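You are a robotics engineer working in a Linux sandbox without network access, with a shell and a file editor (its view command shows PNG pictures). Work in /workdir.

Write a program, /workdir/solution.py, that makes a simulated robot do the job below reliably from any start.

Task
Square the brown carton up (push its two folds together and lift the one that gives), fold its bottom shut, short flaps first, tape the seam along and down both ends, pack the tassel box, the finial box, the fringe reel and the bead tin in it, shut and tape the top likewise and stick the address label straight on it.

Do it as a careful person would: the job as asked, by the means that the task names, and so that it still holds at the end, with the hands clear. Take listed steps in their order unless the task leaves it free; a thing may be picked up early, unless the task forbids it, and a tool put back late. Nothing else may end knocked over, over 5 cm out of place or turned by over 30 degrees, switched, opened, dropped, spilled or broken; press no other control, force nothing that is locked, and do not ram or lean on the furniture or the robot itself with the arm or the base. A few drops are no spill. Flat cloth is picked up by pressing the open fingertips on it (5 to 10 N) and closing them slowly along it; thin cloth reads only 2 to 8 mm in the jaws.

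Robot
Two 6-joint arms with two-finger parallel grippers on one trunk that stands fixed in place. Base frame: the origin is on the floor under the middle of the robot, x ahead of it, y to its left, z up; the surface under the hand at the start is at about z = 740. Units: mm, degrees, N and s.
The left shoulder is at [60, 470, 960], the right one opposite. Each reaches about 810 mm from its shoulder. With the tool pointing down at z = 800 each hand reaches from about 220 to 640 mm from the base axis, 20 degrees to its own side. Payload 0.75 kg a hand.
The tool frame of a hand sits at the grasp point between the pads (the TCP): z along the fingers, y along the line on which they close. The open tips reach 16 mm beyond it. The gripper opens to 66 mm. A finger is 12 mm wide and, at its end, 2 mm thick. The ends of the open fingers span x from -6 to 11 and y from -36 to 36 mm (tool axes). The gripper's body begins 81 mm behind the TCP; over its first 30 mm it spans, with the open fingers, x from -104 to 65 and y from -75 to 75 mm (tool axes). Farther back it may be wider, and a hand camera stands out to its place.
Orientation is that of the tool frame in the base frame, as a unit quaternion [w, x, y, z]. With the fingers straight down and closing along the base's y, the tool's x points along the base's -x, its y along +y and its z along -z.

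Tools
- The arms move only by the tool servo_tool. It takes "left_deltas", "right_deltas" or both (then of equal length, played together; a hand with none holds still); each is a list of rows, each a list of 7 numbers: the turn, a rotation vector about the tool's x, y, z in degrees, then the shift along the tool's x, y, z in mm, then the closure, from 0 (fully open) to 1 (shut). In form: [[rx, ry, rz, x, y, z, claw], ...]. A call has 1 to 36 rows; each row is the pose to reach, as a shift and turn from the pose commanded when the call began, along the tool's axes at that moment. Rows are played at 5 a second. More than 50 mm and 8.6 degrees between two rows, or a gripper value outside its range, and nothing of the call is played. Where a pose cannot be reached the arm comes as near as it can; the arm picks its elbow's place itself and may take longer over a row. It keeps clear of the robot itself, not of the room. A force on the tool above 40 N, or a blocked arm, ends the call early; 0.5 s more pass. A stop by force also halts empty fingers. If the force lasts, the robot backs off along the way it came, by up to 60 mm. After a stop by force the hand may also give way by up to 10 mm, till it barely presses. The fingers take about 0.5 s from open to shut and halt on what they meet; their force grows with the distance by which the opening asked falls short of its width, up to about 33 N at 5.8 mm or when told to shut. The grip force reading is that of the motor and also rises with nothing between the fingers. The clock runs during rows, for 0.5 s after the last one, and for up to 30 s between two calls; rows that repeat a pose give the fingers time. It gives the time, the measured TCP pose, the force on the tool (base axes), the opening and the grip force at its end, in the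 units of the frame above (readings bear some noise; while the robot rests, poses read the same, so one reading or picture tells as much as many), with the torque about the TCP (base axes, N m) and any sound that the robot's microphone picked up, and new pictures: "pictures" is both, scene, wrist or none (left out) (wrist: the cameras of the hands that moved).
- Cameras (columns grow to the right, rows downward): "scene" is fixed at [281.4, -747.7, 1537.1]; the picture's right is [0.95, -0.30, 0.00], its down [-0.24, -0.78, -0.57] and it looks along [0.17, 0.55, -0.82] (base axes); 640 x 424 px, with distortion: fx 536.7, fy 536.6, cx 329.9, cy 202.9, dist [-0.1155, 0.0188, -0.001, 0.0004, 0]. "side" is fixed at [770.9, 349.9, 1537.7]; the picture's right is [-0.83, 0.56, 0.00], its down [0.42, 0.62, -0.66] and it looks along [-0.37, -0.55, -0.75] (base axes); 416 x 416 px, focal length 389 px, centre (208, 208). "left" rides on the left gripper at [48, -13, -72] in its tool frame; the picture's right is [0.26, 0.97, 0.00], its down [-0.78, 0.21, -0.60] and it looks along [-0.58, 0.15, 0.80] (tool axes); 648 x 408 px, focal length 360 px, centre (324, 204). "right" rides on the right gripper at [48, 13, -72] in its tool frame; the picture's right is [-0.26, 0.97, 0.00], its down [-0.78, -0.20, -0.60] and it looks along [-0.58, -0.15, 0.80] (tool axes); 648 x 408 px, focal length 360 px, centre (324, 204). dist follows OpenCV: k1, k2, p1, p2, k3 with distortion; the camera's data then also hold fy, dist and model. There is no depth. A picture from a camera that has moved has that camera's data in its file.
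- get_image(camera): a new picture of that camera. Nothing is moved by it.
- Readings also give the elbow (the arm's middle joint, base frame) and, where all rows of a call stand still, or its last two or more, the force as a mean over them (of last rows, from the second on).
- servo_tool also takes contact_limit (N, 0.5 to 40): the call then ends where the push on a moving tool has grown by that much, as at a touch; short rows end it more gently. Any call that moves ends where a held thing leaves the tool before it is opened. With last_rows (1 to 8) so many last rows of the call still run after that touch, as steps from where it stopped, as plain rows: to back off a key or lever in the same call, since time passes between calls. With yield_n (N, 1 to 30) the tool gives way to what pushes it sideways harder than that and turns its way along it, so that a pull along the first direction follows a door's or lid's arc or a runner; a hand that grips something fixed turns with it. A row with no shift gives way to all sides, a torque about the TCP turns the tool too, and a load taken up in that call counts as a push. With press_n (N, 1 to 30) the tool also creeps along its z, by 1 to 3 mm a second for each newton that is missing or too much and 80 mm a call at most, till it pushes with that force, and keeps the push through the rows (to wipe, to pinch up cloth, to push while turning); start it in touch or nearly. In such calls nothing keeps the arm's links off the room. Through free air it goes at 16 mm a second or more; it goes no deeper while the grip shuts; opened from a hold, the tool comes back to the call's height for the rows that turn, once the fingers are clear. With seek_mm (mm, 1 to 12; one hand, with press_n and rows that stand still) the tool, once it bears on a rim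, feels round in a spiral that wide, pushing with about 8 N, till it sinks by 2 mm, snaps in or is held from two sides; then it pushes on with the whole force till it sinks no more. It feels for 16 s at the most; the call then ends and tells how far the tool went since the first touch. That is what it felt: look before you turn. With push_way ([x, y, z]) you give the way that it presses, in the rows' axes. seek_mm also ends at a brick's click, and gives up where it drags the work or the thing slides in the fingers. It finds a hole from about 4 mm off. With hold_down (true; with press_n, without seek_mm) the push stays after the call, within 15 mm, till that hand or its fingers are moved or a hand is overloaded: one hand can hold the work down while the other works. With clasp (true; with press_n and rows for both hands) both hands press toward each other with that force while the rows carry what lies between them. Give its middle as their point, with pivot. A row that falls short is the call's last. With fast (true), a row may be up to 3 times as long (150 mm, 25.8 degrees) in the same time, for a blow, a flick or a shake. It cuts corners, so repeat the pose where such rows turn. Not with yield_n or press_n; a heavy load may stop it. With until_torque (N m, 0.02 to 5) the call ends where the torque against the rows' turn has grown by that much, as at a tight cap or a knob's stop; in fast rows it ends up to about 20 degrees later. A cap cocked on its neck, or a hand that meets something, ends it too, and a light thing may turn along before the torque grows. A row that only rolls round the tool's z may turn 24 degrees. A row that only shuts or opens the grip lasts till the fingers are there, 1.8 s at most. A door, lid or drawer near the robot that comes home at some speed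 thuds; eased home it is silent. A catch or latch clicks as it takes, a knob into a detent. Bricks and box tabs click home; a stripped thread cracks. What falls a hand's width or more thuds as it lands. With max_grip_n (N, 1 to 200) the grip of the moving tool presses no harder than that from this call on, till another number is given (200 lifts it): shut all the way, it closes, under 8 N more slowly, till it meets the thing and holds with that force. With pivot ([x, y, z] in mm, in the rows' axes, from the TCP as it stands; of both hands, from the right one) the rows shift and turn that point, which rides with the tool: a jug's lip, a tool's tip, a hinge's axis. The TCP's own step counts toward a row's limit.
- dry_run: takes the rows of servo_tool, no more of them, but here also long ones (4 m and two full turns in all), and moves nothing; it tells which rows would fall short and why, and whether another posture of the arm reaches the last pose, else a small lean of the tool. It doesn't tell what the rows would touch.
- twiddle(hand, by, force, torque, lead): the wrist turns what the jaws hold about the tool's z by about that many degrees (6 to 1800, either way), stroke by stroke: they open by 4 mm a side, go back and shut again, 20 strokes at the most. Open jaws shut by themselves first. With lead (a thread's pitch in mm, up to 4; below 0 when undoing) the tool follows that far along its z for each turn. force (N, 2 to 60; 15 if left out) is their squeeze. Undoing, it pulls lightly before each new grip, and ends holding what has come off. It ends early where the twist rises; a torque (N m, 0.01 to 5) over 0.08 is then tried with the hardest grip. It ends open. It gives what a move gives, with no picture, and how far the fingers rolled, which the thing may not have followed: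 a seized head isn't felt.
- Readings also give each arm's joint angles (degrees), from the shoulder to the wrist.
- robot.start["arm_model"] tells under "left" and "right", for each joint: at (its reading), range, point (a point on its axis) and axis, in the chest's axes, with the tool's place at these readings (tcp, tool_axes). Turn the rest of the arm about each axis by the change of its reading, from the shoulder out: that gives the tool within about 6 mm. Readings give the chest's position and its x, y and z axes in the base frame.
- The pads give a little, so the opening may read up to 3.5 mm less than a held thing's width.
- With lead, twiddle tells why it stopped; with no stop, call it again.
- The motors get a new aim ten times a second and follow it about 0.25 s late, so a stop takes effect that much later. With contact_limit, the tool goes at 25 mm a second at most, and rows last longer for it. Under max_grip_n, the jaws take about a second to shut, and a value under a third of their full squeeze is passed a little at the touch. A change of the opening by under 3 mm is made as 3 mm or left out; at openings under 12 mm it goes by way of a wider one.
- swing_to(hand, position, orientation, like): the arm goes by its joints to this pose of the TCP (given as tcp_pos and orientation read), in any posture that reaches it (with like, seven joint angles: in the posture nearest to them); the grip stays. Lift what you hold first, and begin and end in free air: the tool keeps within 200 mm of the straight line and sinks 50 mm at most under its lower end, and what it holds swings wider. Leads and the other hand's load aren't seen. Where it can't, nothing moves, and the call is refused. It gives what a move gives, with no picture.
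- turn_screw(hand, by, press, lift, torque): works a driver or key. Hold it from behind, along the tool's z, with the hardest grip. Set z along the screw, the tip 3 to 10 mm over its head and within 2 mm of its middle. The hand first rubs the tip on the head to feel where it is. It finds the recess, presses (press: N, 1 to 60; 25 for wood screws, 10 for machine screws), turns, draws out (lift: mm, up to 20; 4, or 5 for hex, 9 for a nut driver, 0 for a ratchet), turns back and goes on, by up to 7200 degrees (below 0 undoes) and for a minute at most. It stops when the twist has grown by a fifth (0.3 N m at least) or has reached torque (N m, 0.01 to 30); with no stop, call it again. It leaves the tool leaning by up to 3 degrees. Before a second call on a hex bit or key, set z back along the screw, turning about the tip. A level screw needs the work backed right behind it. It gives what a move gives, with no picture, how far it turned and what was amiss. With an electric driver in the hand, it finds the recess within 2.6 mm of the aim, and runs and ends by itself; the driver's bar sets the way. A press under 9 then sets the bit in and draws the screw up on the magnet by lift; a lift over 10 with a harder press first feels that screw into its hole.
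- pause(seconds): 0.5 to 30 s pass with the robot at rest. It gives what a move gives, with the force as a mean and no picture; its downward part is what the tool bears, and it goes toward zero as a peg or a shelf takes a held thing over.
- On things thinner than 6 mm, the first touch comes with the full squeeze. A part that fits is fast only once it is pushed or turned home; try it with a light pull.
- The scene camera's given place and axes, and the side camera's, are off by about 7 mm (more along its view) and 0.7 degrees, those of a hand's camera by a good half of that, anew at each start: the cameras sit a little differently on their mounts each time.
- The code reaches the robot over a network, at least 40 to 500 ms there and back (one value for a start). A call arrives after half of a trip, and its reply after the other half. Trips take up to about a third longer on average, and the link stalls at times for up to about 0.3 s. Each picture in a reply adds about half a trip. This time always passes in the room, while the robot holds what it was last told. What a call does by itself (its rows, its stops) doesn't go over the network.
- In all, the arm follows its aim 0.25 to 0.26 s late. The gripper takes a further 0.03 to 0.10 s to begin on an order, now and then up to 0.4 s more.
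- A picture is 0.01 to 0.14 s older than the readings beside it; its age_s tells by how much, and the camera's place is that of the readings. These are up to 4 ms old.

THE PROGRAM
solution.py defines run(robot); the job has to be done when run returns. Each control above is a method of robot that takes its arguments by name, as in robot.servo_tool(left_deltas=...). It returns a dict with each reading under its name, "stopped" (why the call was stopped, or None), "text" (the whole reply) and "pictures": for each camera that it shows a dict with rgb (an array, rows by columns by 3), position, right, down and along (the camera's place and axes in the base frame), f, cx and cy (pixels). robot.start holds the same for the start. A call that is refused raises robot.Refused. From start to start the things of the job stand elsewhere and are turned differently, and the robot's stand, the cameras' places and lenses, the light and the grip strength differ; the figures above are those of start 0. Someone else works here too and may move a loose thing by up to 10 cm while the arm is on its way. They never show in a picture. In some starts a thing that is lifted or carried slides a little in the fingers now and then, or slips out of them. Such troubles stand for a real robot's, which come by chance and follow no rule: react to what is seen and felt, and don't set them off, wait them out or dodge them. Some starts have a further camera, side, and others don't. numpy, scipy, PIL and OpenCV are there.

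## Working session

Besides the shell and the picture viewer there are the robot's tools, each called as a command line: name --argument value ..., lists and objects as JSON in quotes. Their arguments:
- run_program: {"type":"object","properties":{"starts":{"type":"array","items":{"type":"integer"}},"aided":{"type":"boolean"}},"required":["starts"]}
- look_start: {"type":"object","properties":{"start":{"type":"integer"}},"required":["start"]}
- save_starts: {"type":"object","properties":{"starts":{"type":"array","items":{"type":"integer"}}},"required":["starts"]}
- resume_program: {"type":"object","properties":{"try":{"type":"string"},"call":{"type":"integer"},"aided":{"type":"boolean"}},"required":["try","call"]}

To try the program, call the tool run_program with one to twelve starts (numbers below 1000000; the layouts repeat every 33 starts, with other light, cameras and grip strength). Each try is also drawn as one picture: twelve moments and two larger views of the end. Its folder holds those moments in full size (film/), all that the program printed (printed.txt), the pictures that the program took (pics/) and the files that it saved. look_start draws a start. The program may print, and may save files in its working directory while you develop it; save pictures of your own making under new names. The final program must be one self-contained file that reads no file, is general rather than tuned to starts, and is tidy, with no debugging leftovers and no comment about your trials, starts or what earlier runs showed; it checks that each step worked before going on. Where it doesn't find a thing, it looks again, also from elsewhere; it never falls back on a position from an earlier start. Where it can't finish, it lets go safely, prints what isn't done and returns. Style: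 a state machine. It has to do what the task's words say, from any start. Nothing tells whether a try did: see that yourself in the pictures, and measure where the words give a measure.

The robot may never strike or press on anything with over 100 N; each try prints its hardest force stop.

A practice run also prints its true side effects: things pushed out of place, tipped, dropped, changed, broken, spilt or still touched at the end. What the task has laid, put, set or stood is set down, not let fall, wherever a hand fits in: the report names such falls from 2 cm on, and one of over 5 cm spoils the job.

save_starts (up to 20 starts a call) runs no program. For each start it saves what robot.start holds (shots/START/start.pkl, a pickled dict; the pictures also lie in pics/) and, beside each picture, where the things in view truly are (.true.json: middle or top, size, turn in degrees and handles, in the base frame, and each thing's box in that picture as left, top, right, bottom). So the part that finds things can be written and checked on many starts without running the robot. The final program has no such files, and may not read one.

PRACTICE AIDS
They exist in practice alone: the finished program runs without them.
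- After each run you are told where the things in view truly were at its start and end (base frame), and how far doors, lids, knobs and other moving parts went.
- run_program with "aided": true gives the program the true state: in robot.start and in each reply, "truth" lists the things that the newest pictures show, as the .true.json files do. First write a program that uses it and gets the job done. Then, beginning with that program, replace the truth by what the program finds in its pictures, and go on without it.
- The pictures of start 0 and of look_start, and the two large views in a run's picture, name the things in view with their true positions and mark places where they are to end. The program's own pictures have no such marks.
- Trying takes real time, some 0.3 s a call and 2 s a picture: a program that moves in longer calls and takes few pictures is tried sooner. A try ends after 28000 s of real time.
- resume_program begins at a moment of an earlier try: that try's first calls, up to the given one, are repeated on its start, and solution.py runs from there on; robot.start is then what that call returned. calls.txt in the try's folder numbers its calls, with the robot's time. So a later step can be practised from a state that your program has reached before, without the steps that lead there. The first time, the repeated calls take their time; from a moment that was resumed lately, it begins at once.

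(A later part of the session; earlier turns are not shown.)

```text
truly, at the end (base frame, mm): brown carton middle [445.0, -79.0, 792.0], turned -48.0 degrees; tassel box middle [414.0, -109.0, 762.0], turned -51.0 degrees; brown carton inside top [381.0, -137.0, 748.0], turned -48.0 degrees; finial box middle [353.0, -160.0, 763.0], turned 130.0 degrees; fringe reel middle [411.0, -108.0, 796.0], turned -154.0 degrees; bead tin middle [350.0, -163.0, 797.0], turned 171.0 degrees; address label middle [400.0, -100.0, 845.0], turned -139.0 degrees; red tape gun middle [421.0, -459.0, 769.0], turned 4.0 degrees; brown carton right top flap middle [433.0, -193.0, 839.0], turned to 90.0 degrees (shut 90.0, open 0.0); brown carton back top flap middle [345.0, -163.0, 843.0], turned to 90.3 degrees (shut 90.0, open 0.0); label feeder middle [579.0, 222.0, 777.0], turned -110.0 degrees; brown carton right wall middle [461.0, -226.0, 792.0], turned to 91.3 degrees (shut 90.0, open 0.0); brown carton back wall middle [313.0, -192.0, 792.0], turned to 88.7 degrees (shut 90.0, open 0.0); brown carton front top flap middle [413.0, -108.0, 843.0], turned to 90.3 degrees (shut 90.0, open 0.0); brown carton left top flap middle [326.0, -78.0, 838.0], turned to 91.2 degrees (shut 90.0, open 0.0); brown carton back bottom flap middle [345.0, -163.0, 742.0], turned to 90.0 degrees (shut 90.0, open 0.0)
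truly, parts that move: brown carton front bottom flap turns from 90 (shut) to 0 (open) degrees: 0 at the start, 0 to 90.3 on the way, 90 at the end; brown carton left bottom flap turns from 90 (shut) to 0 (open) degrees: 0 at the start, 0 to 167.8 on the way, 89.7 at the end; brown carton left wall turns from 90 (shut) to 0 (open) degrees: 2 at the start, 2 to 135 on the way, 91.3 at the end; brown carton back bottom flap turns from 90 (shut) to 0 (open) degrees: 0 at the start, 0 to 90.3 on the way, 90 at the end; brown carton back wall turns from 90 (shut) to 0 (open) degrees: 178 at the start, 45 to 178 on the way, 88.7 at the end; brown carton left top flap turns from 90 (shut) to 0 (open) degrees: 0 at the start, 0 to 167.6 on the way, 91.2 at the end; brown carton front top flap turns from 90 (shut) to 0 (open) degrees: 0 at the start, 0 to 90.3 on the way, 90.3 at the end; brown carton back top flap turns from 90 (shut) to 0 (open) degrees: 0 at the start, -3.7 to 90.3 on the way, 90.3 at the end
The job is done.

start 29: the program ran to its end; ended at 964 s after 394 calls; force stops 0; side effects: none; picture: runs/076_start29/film.png
truly, at the start (base frame, mm): brown carton middle [480.0, -251.0, 742.0], turned -94.0 degrees; tassel box middle [322.0, -16.0, 755.0], turned -108.0 degrees; brown carton inside top [435.0, -248.0, 828.0], turned -94.0 degrees; finial box middle [421.0, 93.0, 757.0], turned -32.0 degrees; fringe reel middle [488.0, -47.0, 759.0], turned -94.0 degrees; bead tin middle [423.0, 197.0, 757.0], turned -37.0 degrees; address label middle [516.0, 68.0, 815.0], turned -86.0 degrees; brown carton front bottom flap middle [386.0, -245.0, 742.0], turned to 0.0 degrees (shut 90.0, open 0.0); brown carton left bottom flap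 middle [392.0, -210.0, 749.0], turned to 0.0 degrees (shut 90.0, open 0.0); brown carton back bottom flap middle [375.0, -414.0, 752.0], turned to 0.0 degrees (shut 90.0, open 0.0); brown carton left wall middle [482.0, -216.0, 749.0], turned to 2.0 degrees (shut 90.0, open 0.0); brown carton back wall middle [469.0, -421.0, 752.0], turned to 178.0 degrees (shut 90.0, open 0.0); brown carton right bottom flap middle [376.0, -450.0, 745.0], turned to -0.0 degrees (shut 90.0, open 0.0); label feeder middle [542.0, 70.0, 777.0], turned -86.0 degrees; brown carton right wall middle [466.0, -456.0, 745.0], turned to 2.0 degrees (shut 90.0, open 0.0); brown carton front top flap middle [573.0, -257.0, 742.0], turned to 0.0 degrees (shut 90.0, open 0.0)
truly, at the end (base frame, mm): brown carton middle [459.0, -105.0, 792.0], turned -45.0 degrees; tassel box middle [426.0, -144.0, 762.0], turned -44.0 degrees; brown carton inside top [398.0, -167.0, 748.0], turned -45.0 degrees; finial box middle [367.0, -193.0, 763.0], turned -47.0 degrees; fringe reel middle [423.0, -146.0, 796.0], turned -151.0 degrees; bead tin middle [370.0, -202.0, 797.0], turned -51.0 degrees; address label middle [417.0, -131.0, 845.0], turned -135.0 degrees; brown carton right top flap middle [454.0, -220.0, 839.0], turned to 90.1 degrees (shut 90.0, open 0.0); brown carton back top flap middle [364.0, -195.0, 843.0], turned to 90.3 degrees (shut 90.0, open 0.0); brown carton back wall middle [334.0, -226.0, 792.0], turned to 88.5 degrees (shut 90.0, open 0.0); brown carton right wall middle [483.0, -251.0, 792.0], turned to 91.5 degrees (shut 90.0, open 0.0); brown carton front top flap middle [429.0, -136.0, 843.0], turned to 90.3 degrees (shut 90.0, open 0.0); red tape gun middle [547.0, -664.0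, 769.0], turned -10.0 degrees; label feeder middle [542.0, 70.0, 777.0], turned -86.0 degrees; brown carton left top flap middle [340.0, -111.0, 838.0], turned to 91.7 degrees (shut 90.0, open 0.0); brown carton back bottom flap middle [364.0, -195.0, 742.0], turned to 90.0 degrees (shut 90.0, open 0.0)
truly, parts that move: brown carton front bottom flap turns from 90 (shut) to 0 (open) degrees: 0 at the start, 0 to 90.3 on the way, 90 at the end; brown carton left bottom flap turns from 90 (shut) to 0 (open) degrees: 0 at the start, 0 to 167.2 on the way, 89.7 at the end; brown carton back bottom flap turns from 90 (shut) to 0 (open) degrees: 0 at the start, 0 to 90.3 on the way, 90 at the end; brown carton left wall turns from 90 (shut) to 0 (open) degrees: 2 at the start, 2 to 135 on the way, 91.5 at the end; brown carton back wall turns from 90 (shut) to 0 (open) degrees: 178 at the start, 45 to 178 on the way, 88.5 at the end; brown carton right bottom flap turns from 90 (shut) to 0 (open) degrees: -0 at the start, -0 to 159.1 on the way, 89.7 at the end; brown carton right wall turns from 90 (shut) to 0 (open) degrees: 2 at the start, 2 to 135 on the way, 91.5 at the end; brown carton front top flap turns from 90 (shut) to 0 (open) degrees: 0 at the start, 0 to 90.3 on the way, 90.3 at the end
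The job is done.

start 30: the program ran to its end; ended at 943 s after 405 calls; force stops 0; side effects: none; picture: runs/076_start30/film.png
truly, at the start (base frame, mm): brown carton middle [507.0, -44.0, 742.0], turned -97.0 degrees; tassel box middle [316.0, 107.0, 755.0], turned 5.0 degrees; brown carton inside top [462.0, -38.0, 828.0], turned -97.0 degrees; finial box middle [303.0, 250.0, 757.0], turned 81.0 degrees; fringe reel middle [420.0, 164.0, 759.0], turned -91.0 degrees; bead tin middle [430.0, 266.0, 757.0], turned 96.0 degrees; address label middle [525.0, 174.0, 815.0], turned -89.0 degrees; brown carton front bottom flap middle [414.0, -32.0, 742.0], turned to 0.0 degrees (shut 90.0, open 0.0); brown carton back bottom flap middle [392.0, -200.0, 752.0], turned to 0.0 degrees (shut 90.0, open 0.0); brown carton left bottom flap middle [422.0, 2.0, 749.0], turned to 0.0 degrees (shut 90.0, open 0.0); brown carton right bottom flap middle [392.0, -236.0, 745.0], turned to -0.0 degrees (shut 90.0, open 0.0); brown carton back wall middle [485.0, -212.0, 752.0], turned to 178.0 degrees (shut 90.0, open 0.0); brown carton left wall middle [511.0, -9.0, 749.0], turned to 2.0 degrees (shut 90.0, open 0.0); brown carton right wall middle [481.0, -247.0, 745.0], turned to 2.0 degrees (shut 90.0, open 0.0); label feeder middle [551.0, 174.0, 777.0], turned -89.0 degrees; brown carton front top flap middle [600.0, -55.0, 742.0], turned to 0.0 degrees (shut 90.0, open 0.0)
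truly, at the end (base frame, mm): brown carton middle [452.0, -102.0, 792.0], turned -46.0 degrees; tassel box middle [419.0, -133.0, 762.0], turned -49.0 degrees; finial box middle [362.0, -188.0, 763.0], turned 134.0 degrees; fringe reel middle [418.0, -131.0, 796.0], turned -93.0 degrees; bead tin middle [357.0, -188.0, 797.0], turned 67.0 degrees; address label middle [411.0, -122.0, 845.0], turned -136.0 degrees; red tape gun middle [448.0, -535.0, 769.0], turned -16.0 degrees; brown carton right top flap middle [443.0, -216.0, 839.0], turned to 90.1 degrees (shut 90.0, open 0.0); brown carton back top flap middle [355.0, -189.0, 843.0], turned to 90.3 degrees (shut 90.0, open 0.0); label feeder middle [551.0, 174.0, 777.0], turned -89.0 degrees; brown carton right wall middle [472.0, -248.0, 792.0], turned to 91.2 degrees (shut 90.0, open 0.0); brown carton back wall middle [324.0, -219.0, 792.0], turned to 88.8 degrees (shut 90.0, open 0.0); brown carton front top flap middle [421.0, -131.0, 843.0], turned to 90.3 degrees (shut 90.0, open 0.0); brown carton left top flap middle [333.0, -104.0, 838.0], turned to 91.2 degrees (shut 90.0, open 0.0); brown carton back bottom flap middle [355.0, -189.0, 742.0], turned to 90.0 degrees (shut 90.0, open 0.0)
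truly, parts that move: brown carton front bottom flap turns from 90 (shut) to 0 (open) degrees: 0 at the start, 0 to 90.3 on the way, 90 at the end; brown carton back bottom flap turns from 90 (shut) to 0 (open) degrees: 0 at the start, 0 to 90.3 on the way, 90 at the end; brown carton left bottom flap turns from 90 (shut) to 0 (open) degrees: 0 at the start, 0 to 167.5 on the way, 89.7 at the end; brown carton right bottom flap turns from 90 (shut) to 0 (open) degrees: -0 at the start, -0 to 159.1 on the way, 89.7 at the end; brown carton back wall turns from 90 (shut) to 0 (open) degrees: 178 at the start, 45 to 178 on the way, 88.8 at the end; brown carton left wall turns from 90 (shut) to 0 (open) degrees: 2 at the start, 2 to 135 on the way, 91.2 at the end; brown carton right wall turns from 90 (shut) to 0 (open) degrees: 2 at the start, 2 to 135 on the way, 91.2 at the end; brown carton front top flap turns from 90 (shut) to 0 (open) degrees: 0 at the start, 0 to 90.3 on the way, 90.3 at the end
The job is done.

start 31: the program ran to its end; ended at 775 s after 335 calls; force stops 0; side effects: none; picture: runs/076_start31/film.png
truly, at the start (base frame, mm): brown carton middle [428.0, -144.0, 742.0], turned -85.0 degrees; tassel box middle [311.0, 47.0, 755.0], turned -23.0 degrees; brown carton inside top [383.0, -148.0, 828.0], turned -85.0 degrees; finial box middle [301.0, 194.0, 757.0], turned -118.0 degrees; fringe reel middle [439.0, 64.0, 759.0], turned -104.0 degrees; bead tin middle [424.0, 171.0, 757.0], turned 61.0 degrees; address label middle [544.0, 152.0, 815.0], turned -117.0 degrees; brown carton left bottom flap middle [335.0, -117.0, 749.0], turned to 0.0 degrees (shut 90.0, open 0.0); label feeder middle [567.0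, 141.0, 777.0], turned -117.0 degrees; brown carton front bottom flap middle [334.0, -152.0, 742.0], turned to 0.0 degrees (shut 90.0, open 0.0); brown carton left wall middle [425.0, -109.0, 749.0], turned to 2.0 degrees (shut 90.0, open 0.0); brown carton left top flap middle [514.0, -101.0, 749.0], turned to 0.0 degrees (shut 90.0, open 0.0); brown carton back bottom flap middle [349.0, -321.0, 752.0], turned to 0.0 degrees (shut 90.0, open 0.0); brown carton front top flap middle [521.0, -136.0, 742.0], turned to 0.0 degrees (shut 90.0, open 0.0); brown carton back wall middle [442.0, -313.0, 752.0], turned to 178.0 degrees (shut 90.0, open 0.0); brown carton right bottom flap middle [356.0, -356.0, 745.0], turned to -0.0 degrees (shut 90.0, open 0.0)
truly, at the end (base frame, mm): brown carton middle [456.0, -106.0, 792.0], turned -44.0 degrees; tassel box middle [422.0, -143.0, 762.0], turned -43.0 degrees; brown carton inside top [396.0, -168.0, 748.0], turned -44.0 degrees; finial box middle [368.0, -196.0, 763.0], turned -48.0 degrees; fringe reel middle [421.0, -147.0, 796.0], turned -40.0 degrees; bead tin middle [361.0, -203.0, 797.0], turned 66.0 degrees; address label middle [412.0, -133.0, 845.0], turned -134.0 degrees; brown carton right top flap middle [452.0, -221.0, 839.0], turned to 90.0 degrees (shut 90.0, open 0.0); brown carton back top flap middle [363.0, -197.0, 843.0], turned to 90.3 degrees (shut 90.0, open 0.0); brown carton back wall middle [333.0, -228.0, 792.0], turned to 88.7 degrees (shut 90.0, open 0.0); red tape gun middle [514.0, -568.0, 769.0], turned 2.0 degrees; brown carton right wall middle [482.0, -251.0, 792.0], turned to 91.3 degrees (shut 90.0, open 0.0); label feeder middle [567.0, 141.0, 777.0], turned -117.0 degrees;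 brown carton front top flap middle [426.0, -137.0, 843.0], turned to 90.3 degrees (shut 90.0, open 0.0); brown carton left top flap middle [337.0, -113.0, 838.0], turned to 91.3 degrees (shut 90.0, open 0.0); brown carton back bottom flap middle [363.0, -197.0, 742.0], turned to 90.0 degrees (shut 90.0, open 0.0)
truly, parts that move: brown carton left bottom flap turns from 90 (shut) to 0 (open) degrees: 0 at the start, 0 to 167.9 on the way, 89.7 at the end; brown carton front bottom flap turns from 90 (shut) to 0 (open) degrees: 0 at the start, 0 to 90.3 on the way, 90 at the end; brown carton left wall turns from 90 (shut) to 0 (open) degrees: 2 at the start, 2 to 135 on the way, 91.3 at the end; brown carton left top flap turns from 90 (shut) to 0 (open) degrees: 0 at the start, 0 to 167.5 on the way, 91.3 at the end; brown carton back bottom flap turns from 90 (shut) to 0 (open) degrees: 0 at the start, 0 to 90.3 on the way, 90 at the end; brown carton front top flap turns from 90 (shut) to 0 (open) degrees: 0 at the start, 0 to 90.3 on the way, 90.3 at the end; brown carton back wall turns from 90 (shut) to 0 (open) degrees: 178 at the start, 45 to 178 on the way, 88.7 at the end; brown carton right bottom flap turns from 90 (shut) to 0 (open) degrees: -0 at the start, -0 to 159.3 on the way, 89.7 at the end
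The job is done.

start 32: the program ran to its end; ended at 838 s after 362 calls; force stops 0; side effects: none; picture: runs/076_start32/film.png
truly, at the start (base frame, mm): brown carton middle [469.0, -81.0, 742.0], turned -73.0 degrees; tassel box middle [358.0, 127.0, 755.0], turned -145.0 degrees; brown carton inside top [426.0, -93.0, 828.0], turned -73.0 degrees; finial box middle [411.0, 263.0, 757.0], turned 36.0 degrees; fringe reel middle [462.0, 104.0, 759.0], turned 85.0 degrees; bead tin middle [556.0, 189.0, 757.0], turned -138.0 degrees; address label middle [643.0, 112.0, 815.0], turned -89.0 degrees; brown carton left bottom flap middle [373.0, -73.0, 749.0], turned to 0.0 degrees (shut 90.0, open 0.0); brown carton front bottom flap middle [379.0, -107.0, 742.0], turned to 0.0 degrees (shut 90.0, open 0.0); brown carton left wall middle [459.0, -47.0, 749.0], turned to 2.0 degrees (shut 90.0, open 0.0); brown carton back bottom flap middle [427.0, -270.0, 752.0], turned to 0.0 degrees (shut 90.0, open 0.0); brown carton left top flap middle [545.0, -21.0, 749.0], turned to 0.0 degrees (shut 90.0, open 0.0); brown carton back wall middle [517.0, -243.0, 752.0], turned to 178.0 degrees (shut 90.0, open 0.0); brown carton front top flap middle [559.0, -54.0, 742.0], turned to 0.0 degrees (shut 90.0, open 0.0); brown carton right bottom flap middle [441.0, -303.0, 745.0], turned to -0.0 degrees (shut 90.0, open 0.0); brown carton right wall middle [527.0, -277.0, 745.0], turned to 2.0 degrees (shut 90.0, open 0.0)
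truly, at the end (base frame, mm): brown carton middle [449.0, -102.0, 792.0], turned -47.0 degrees; tassel box middle [415.0, -136.0, 762.0], turned 129.0 degrees; brown carton inside top [385.0, -161.0, 748.0], turned -47.0 degrees; finial box middle [354.0, -188.0, 763.0], turned -49.0 degrees; fringe reel middle [413.0, -133.0, 796.0], turned 84.0 degrees; bead tin middle [354.0, -191.0, 797.0], turned -155.0 degrees; address label middle [403.0, -126.0, 845.0], turned -137.0 degrees; brown carton right top flap middle [438.0, -217.0, 839.0], turned to 90.0 degrees (shut 90.0, open 0.0); brown carton back top flap middle [350.0, -188.0, 843.0], turned to 90.3 degrees (shut 90.0, open 0.0); red tape gun middle [495.0, -506.0, 769.0], turned -16.0 degrees; brown carton right wall middle [467.0, -249.0, 792.0], turned to 91.3 degrees (shut 90.0, open 0.0); brown carton back wall middle [319.0, -218.0, 792.0], turned to 88.7 degrees (shut 90.0, open 0.0); brown carton front top flap middle [417.0, -132.0, 843.0], turned to 90.3 degrees (shut 90.0, open 0.0); brown carton left top flap middle [329.0, -103.0, 838.0], turned to 91.5 degrees (shut 90.0, open 0.0); brown carton back bottom flap middle [350.0, -188.0, 742.0], turned to 90.0 degrees (shut 90.0, open 0.0)
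truly, parts that move: brown carton left bottom flap turns from 90 (shut) to 0 (open) degrees: 0 at the start, 0 to 167.5 on the way, 89.7 at the end; brown carton front bottom flap turns from 90 (shut) to 0 (open) degrees: 0 at the start, 0 to 90.3 on the way, 90 at the end; brown carton left wall turns from 90 (shut) to 0 (open) degrees: 2 at the start, 2 to 135 on the way, 91.3 at the end; brown carton back bottom flap turns from 90 (shut) to 0 (open) degrees: 0 at the start, 0 to 90.3 on the way, 90 at the end; brown carton left top flap turns from 90 (shut) to 0 (open) degrees: 0 at the start, 0 to 167.7 on the way, 91.5 at the end; brown carton back wall turns from 90 (shut) to 0 (open) degrees: 178 at the start, 45 to 178 on the way, 88.7 at the end; brown carton front top flap turns from 90 (shut) to 0 (open) degrees: 0 at the start, 0 to 90.3 on the way, 90.3 at the end; brown carton right bottom flap turns from 90 (shut) to 0 (open) degrees: -0 at the start, -0 to 159 on the way, 89.7 at the end
pack: the left hand has lost what it held
The job is done.
```

```bash
cd /workdir; for d in runs/076_*; do echo "$d: $(cat $d/printed.txt | cut -c1-150 | tr '\n' ';')"; done
```

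```text
runs/076_start23: square_up: stopped in row 18 (left hand): the arm was blocked (hand on something outside); the commanded pose is now the measured one;square_up: stopped in row 18 (left hand): the arm was blocked (hand on something outside); the commanded pose is now the measured one;square_up: stopped in row 18 (left hand): the arm was blocked (hand on something outside); the commanded pose is now the measured one;square_up: stopped in row 18 (left hand): the arm was blocked (hand on something outside); the commanded pose is now the measured one;Not done: the job from the step 'square_up' at the carton's bottom on (cannot make the folds give).;
runs/076_start24: The job is done.;
runs/076_start25: tape: the right hand has lost what it held;The job is done.;
runs/076_start26: pack: the tassel box is not between the fingers;pack: the left arm cannot swing: it found no way there; nothing moved;pack: the left arm cannot swing: it found no way there; nothing moved;pack: the left arm cannot swing: it found no way there; nothing moved;pack: the left arm cannot swing: it found no way there; nothing moved;Not done: the job from the step 'pack' at the carton's top on (cannot pack the tassel box).;
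runs/076_start27: The job is done.;
runs/076_start28: The job is done.;
runs/076_start29: The job is done.;
runs/076_start30: The job is done.;
runs/076_start31: The job is done.;
runs/076_start32: pack: the left hand has lost what it held;The job is done.;
```

```bash
cd /workdir; cp solution.py runs/solution_076.py; cut -c1-170 runs/076_start23/calls.txt | sed -n '66,100p'
```

```text
66 145.0 s get_image
67 147.1 s servo_tool
68 147.4 s get_image
69 150.7 s servo_tool
70 154.8 s servo_tool
71 156.0 s servo_tool
72 159.2 s servo_tool
73 159.5 s get_image
74 160.0 s get_image
75 163.2 s servo_tool
76 163.5 s get_image
77 165.6 s servo_tool
78 165.9 s get_image
79 169.2 s servo_tool
80 173.2 s servo_tool
81 174.4 s servo_tool
82 177.6 s servo_tool
83 177.9 s get_image
84 178.3 s get_image
85 181.6 s servo_tool
86 181.9 s get_image
87 183.9 s servo_tool
88 184.2 s get_image
89 188.7 s servo_tool
90 193.2 s servo_tool
91 197.6 s servo_tool
92 200.8 s servo_tool
93 204.7 s servo_tool
94 206.9 s servo_tool
95 213.2 s servo_tool
96 213.5 s get_image
97 214.0 s get_image
98 220.9 s servo_tool
99 225.3 s servo_tool
100 229.7 s servo_tool
```

View /workdir/runs/076_start23/film.png

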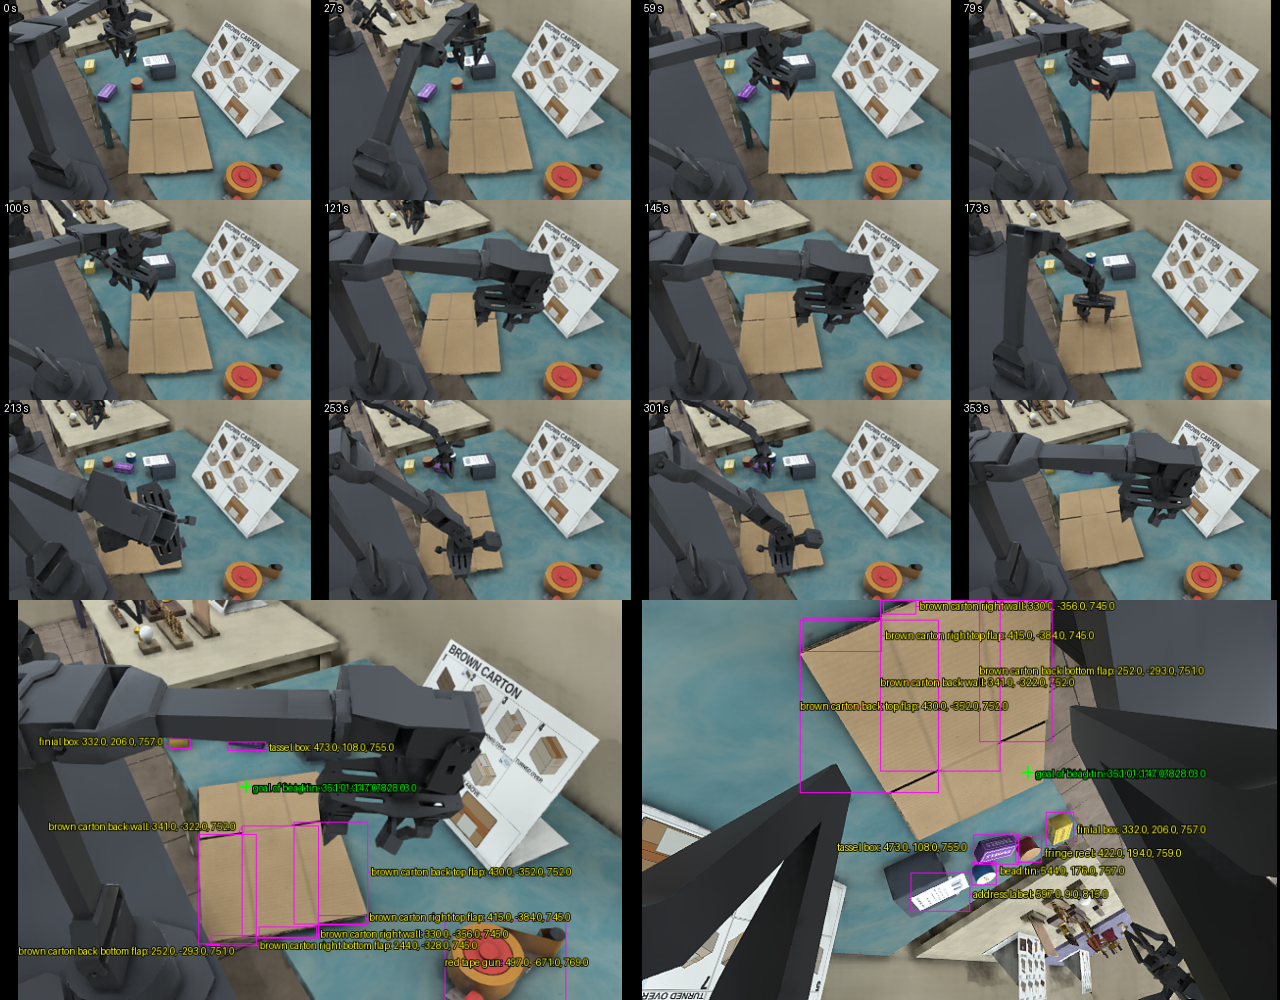

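```bash
cd /workdir; ls src; ls runs | tail -15; wc -l src/*
```

```text
10_geometry.py
20_arms.py
30_seeing.py
35_things.py
38_survey.py
39_scene.py
40_carton.py
50_tape.py
60_goods.py
70_label.py
80_places.py
85_job.py
075_start45
075_start46
075_start47
075_start51
076_start23
076_start24
076_start25
076_start26
076_start27
076_start28
076_start29
076_start30
076_start31
076_start32
solution_076.py
   153 src/10_geometry.py
   399 src/20_arms.py
   296 src/30_seeing.py
    84 src/35_things.py
    80 src/38_survey.py
    70 src/39_scene.py
   249 src/40_carton.py
   179 src/50_tape.py
   112 src/60_goods.py
    78 src/70_label.py
   122 src/80_places.py
   426 src/85_job.py
  2248 total
```

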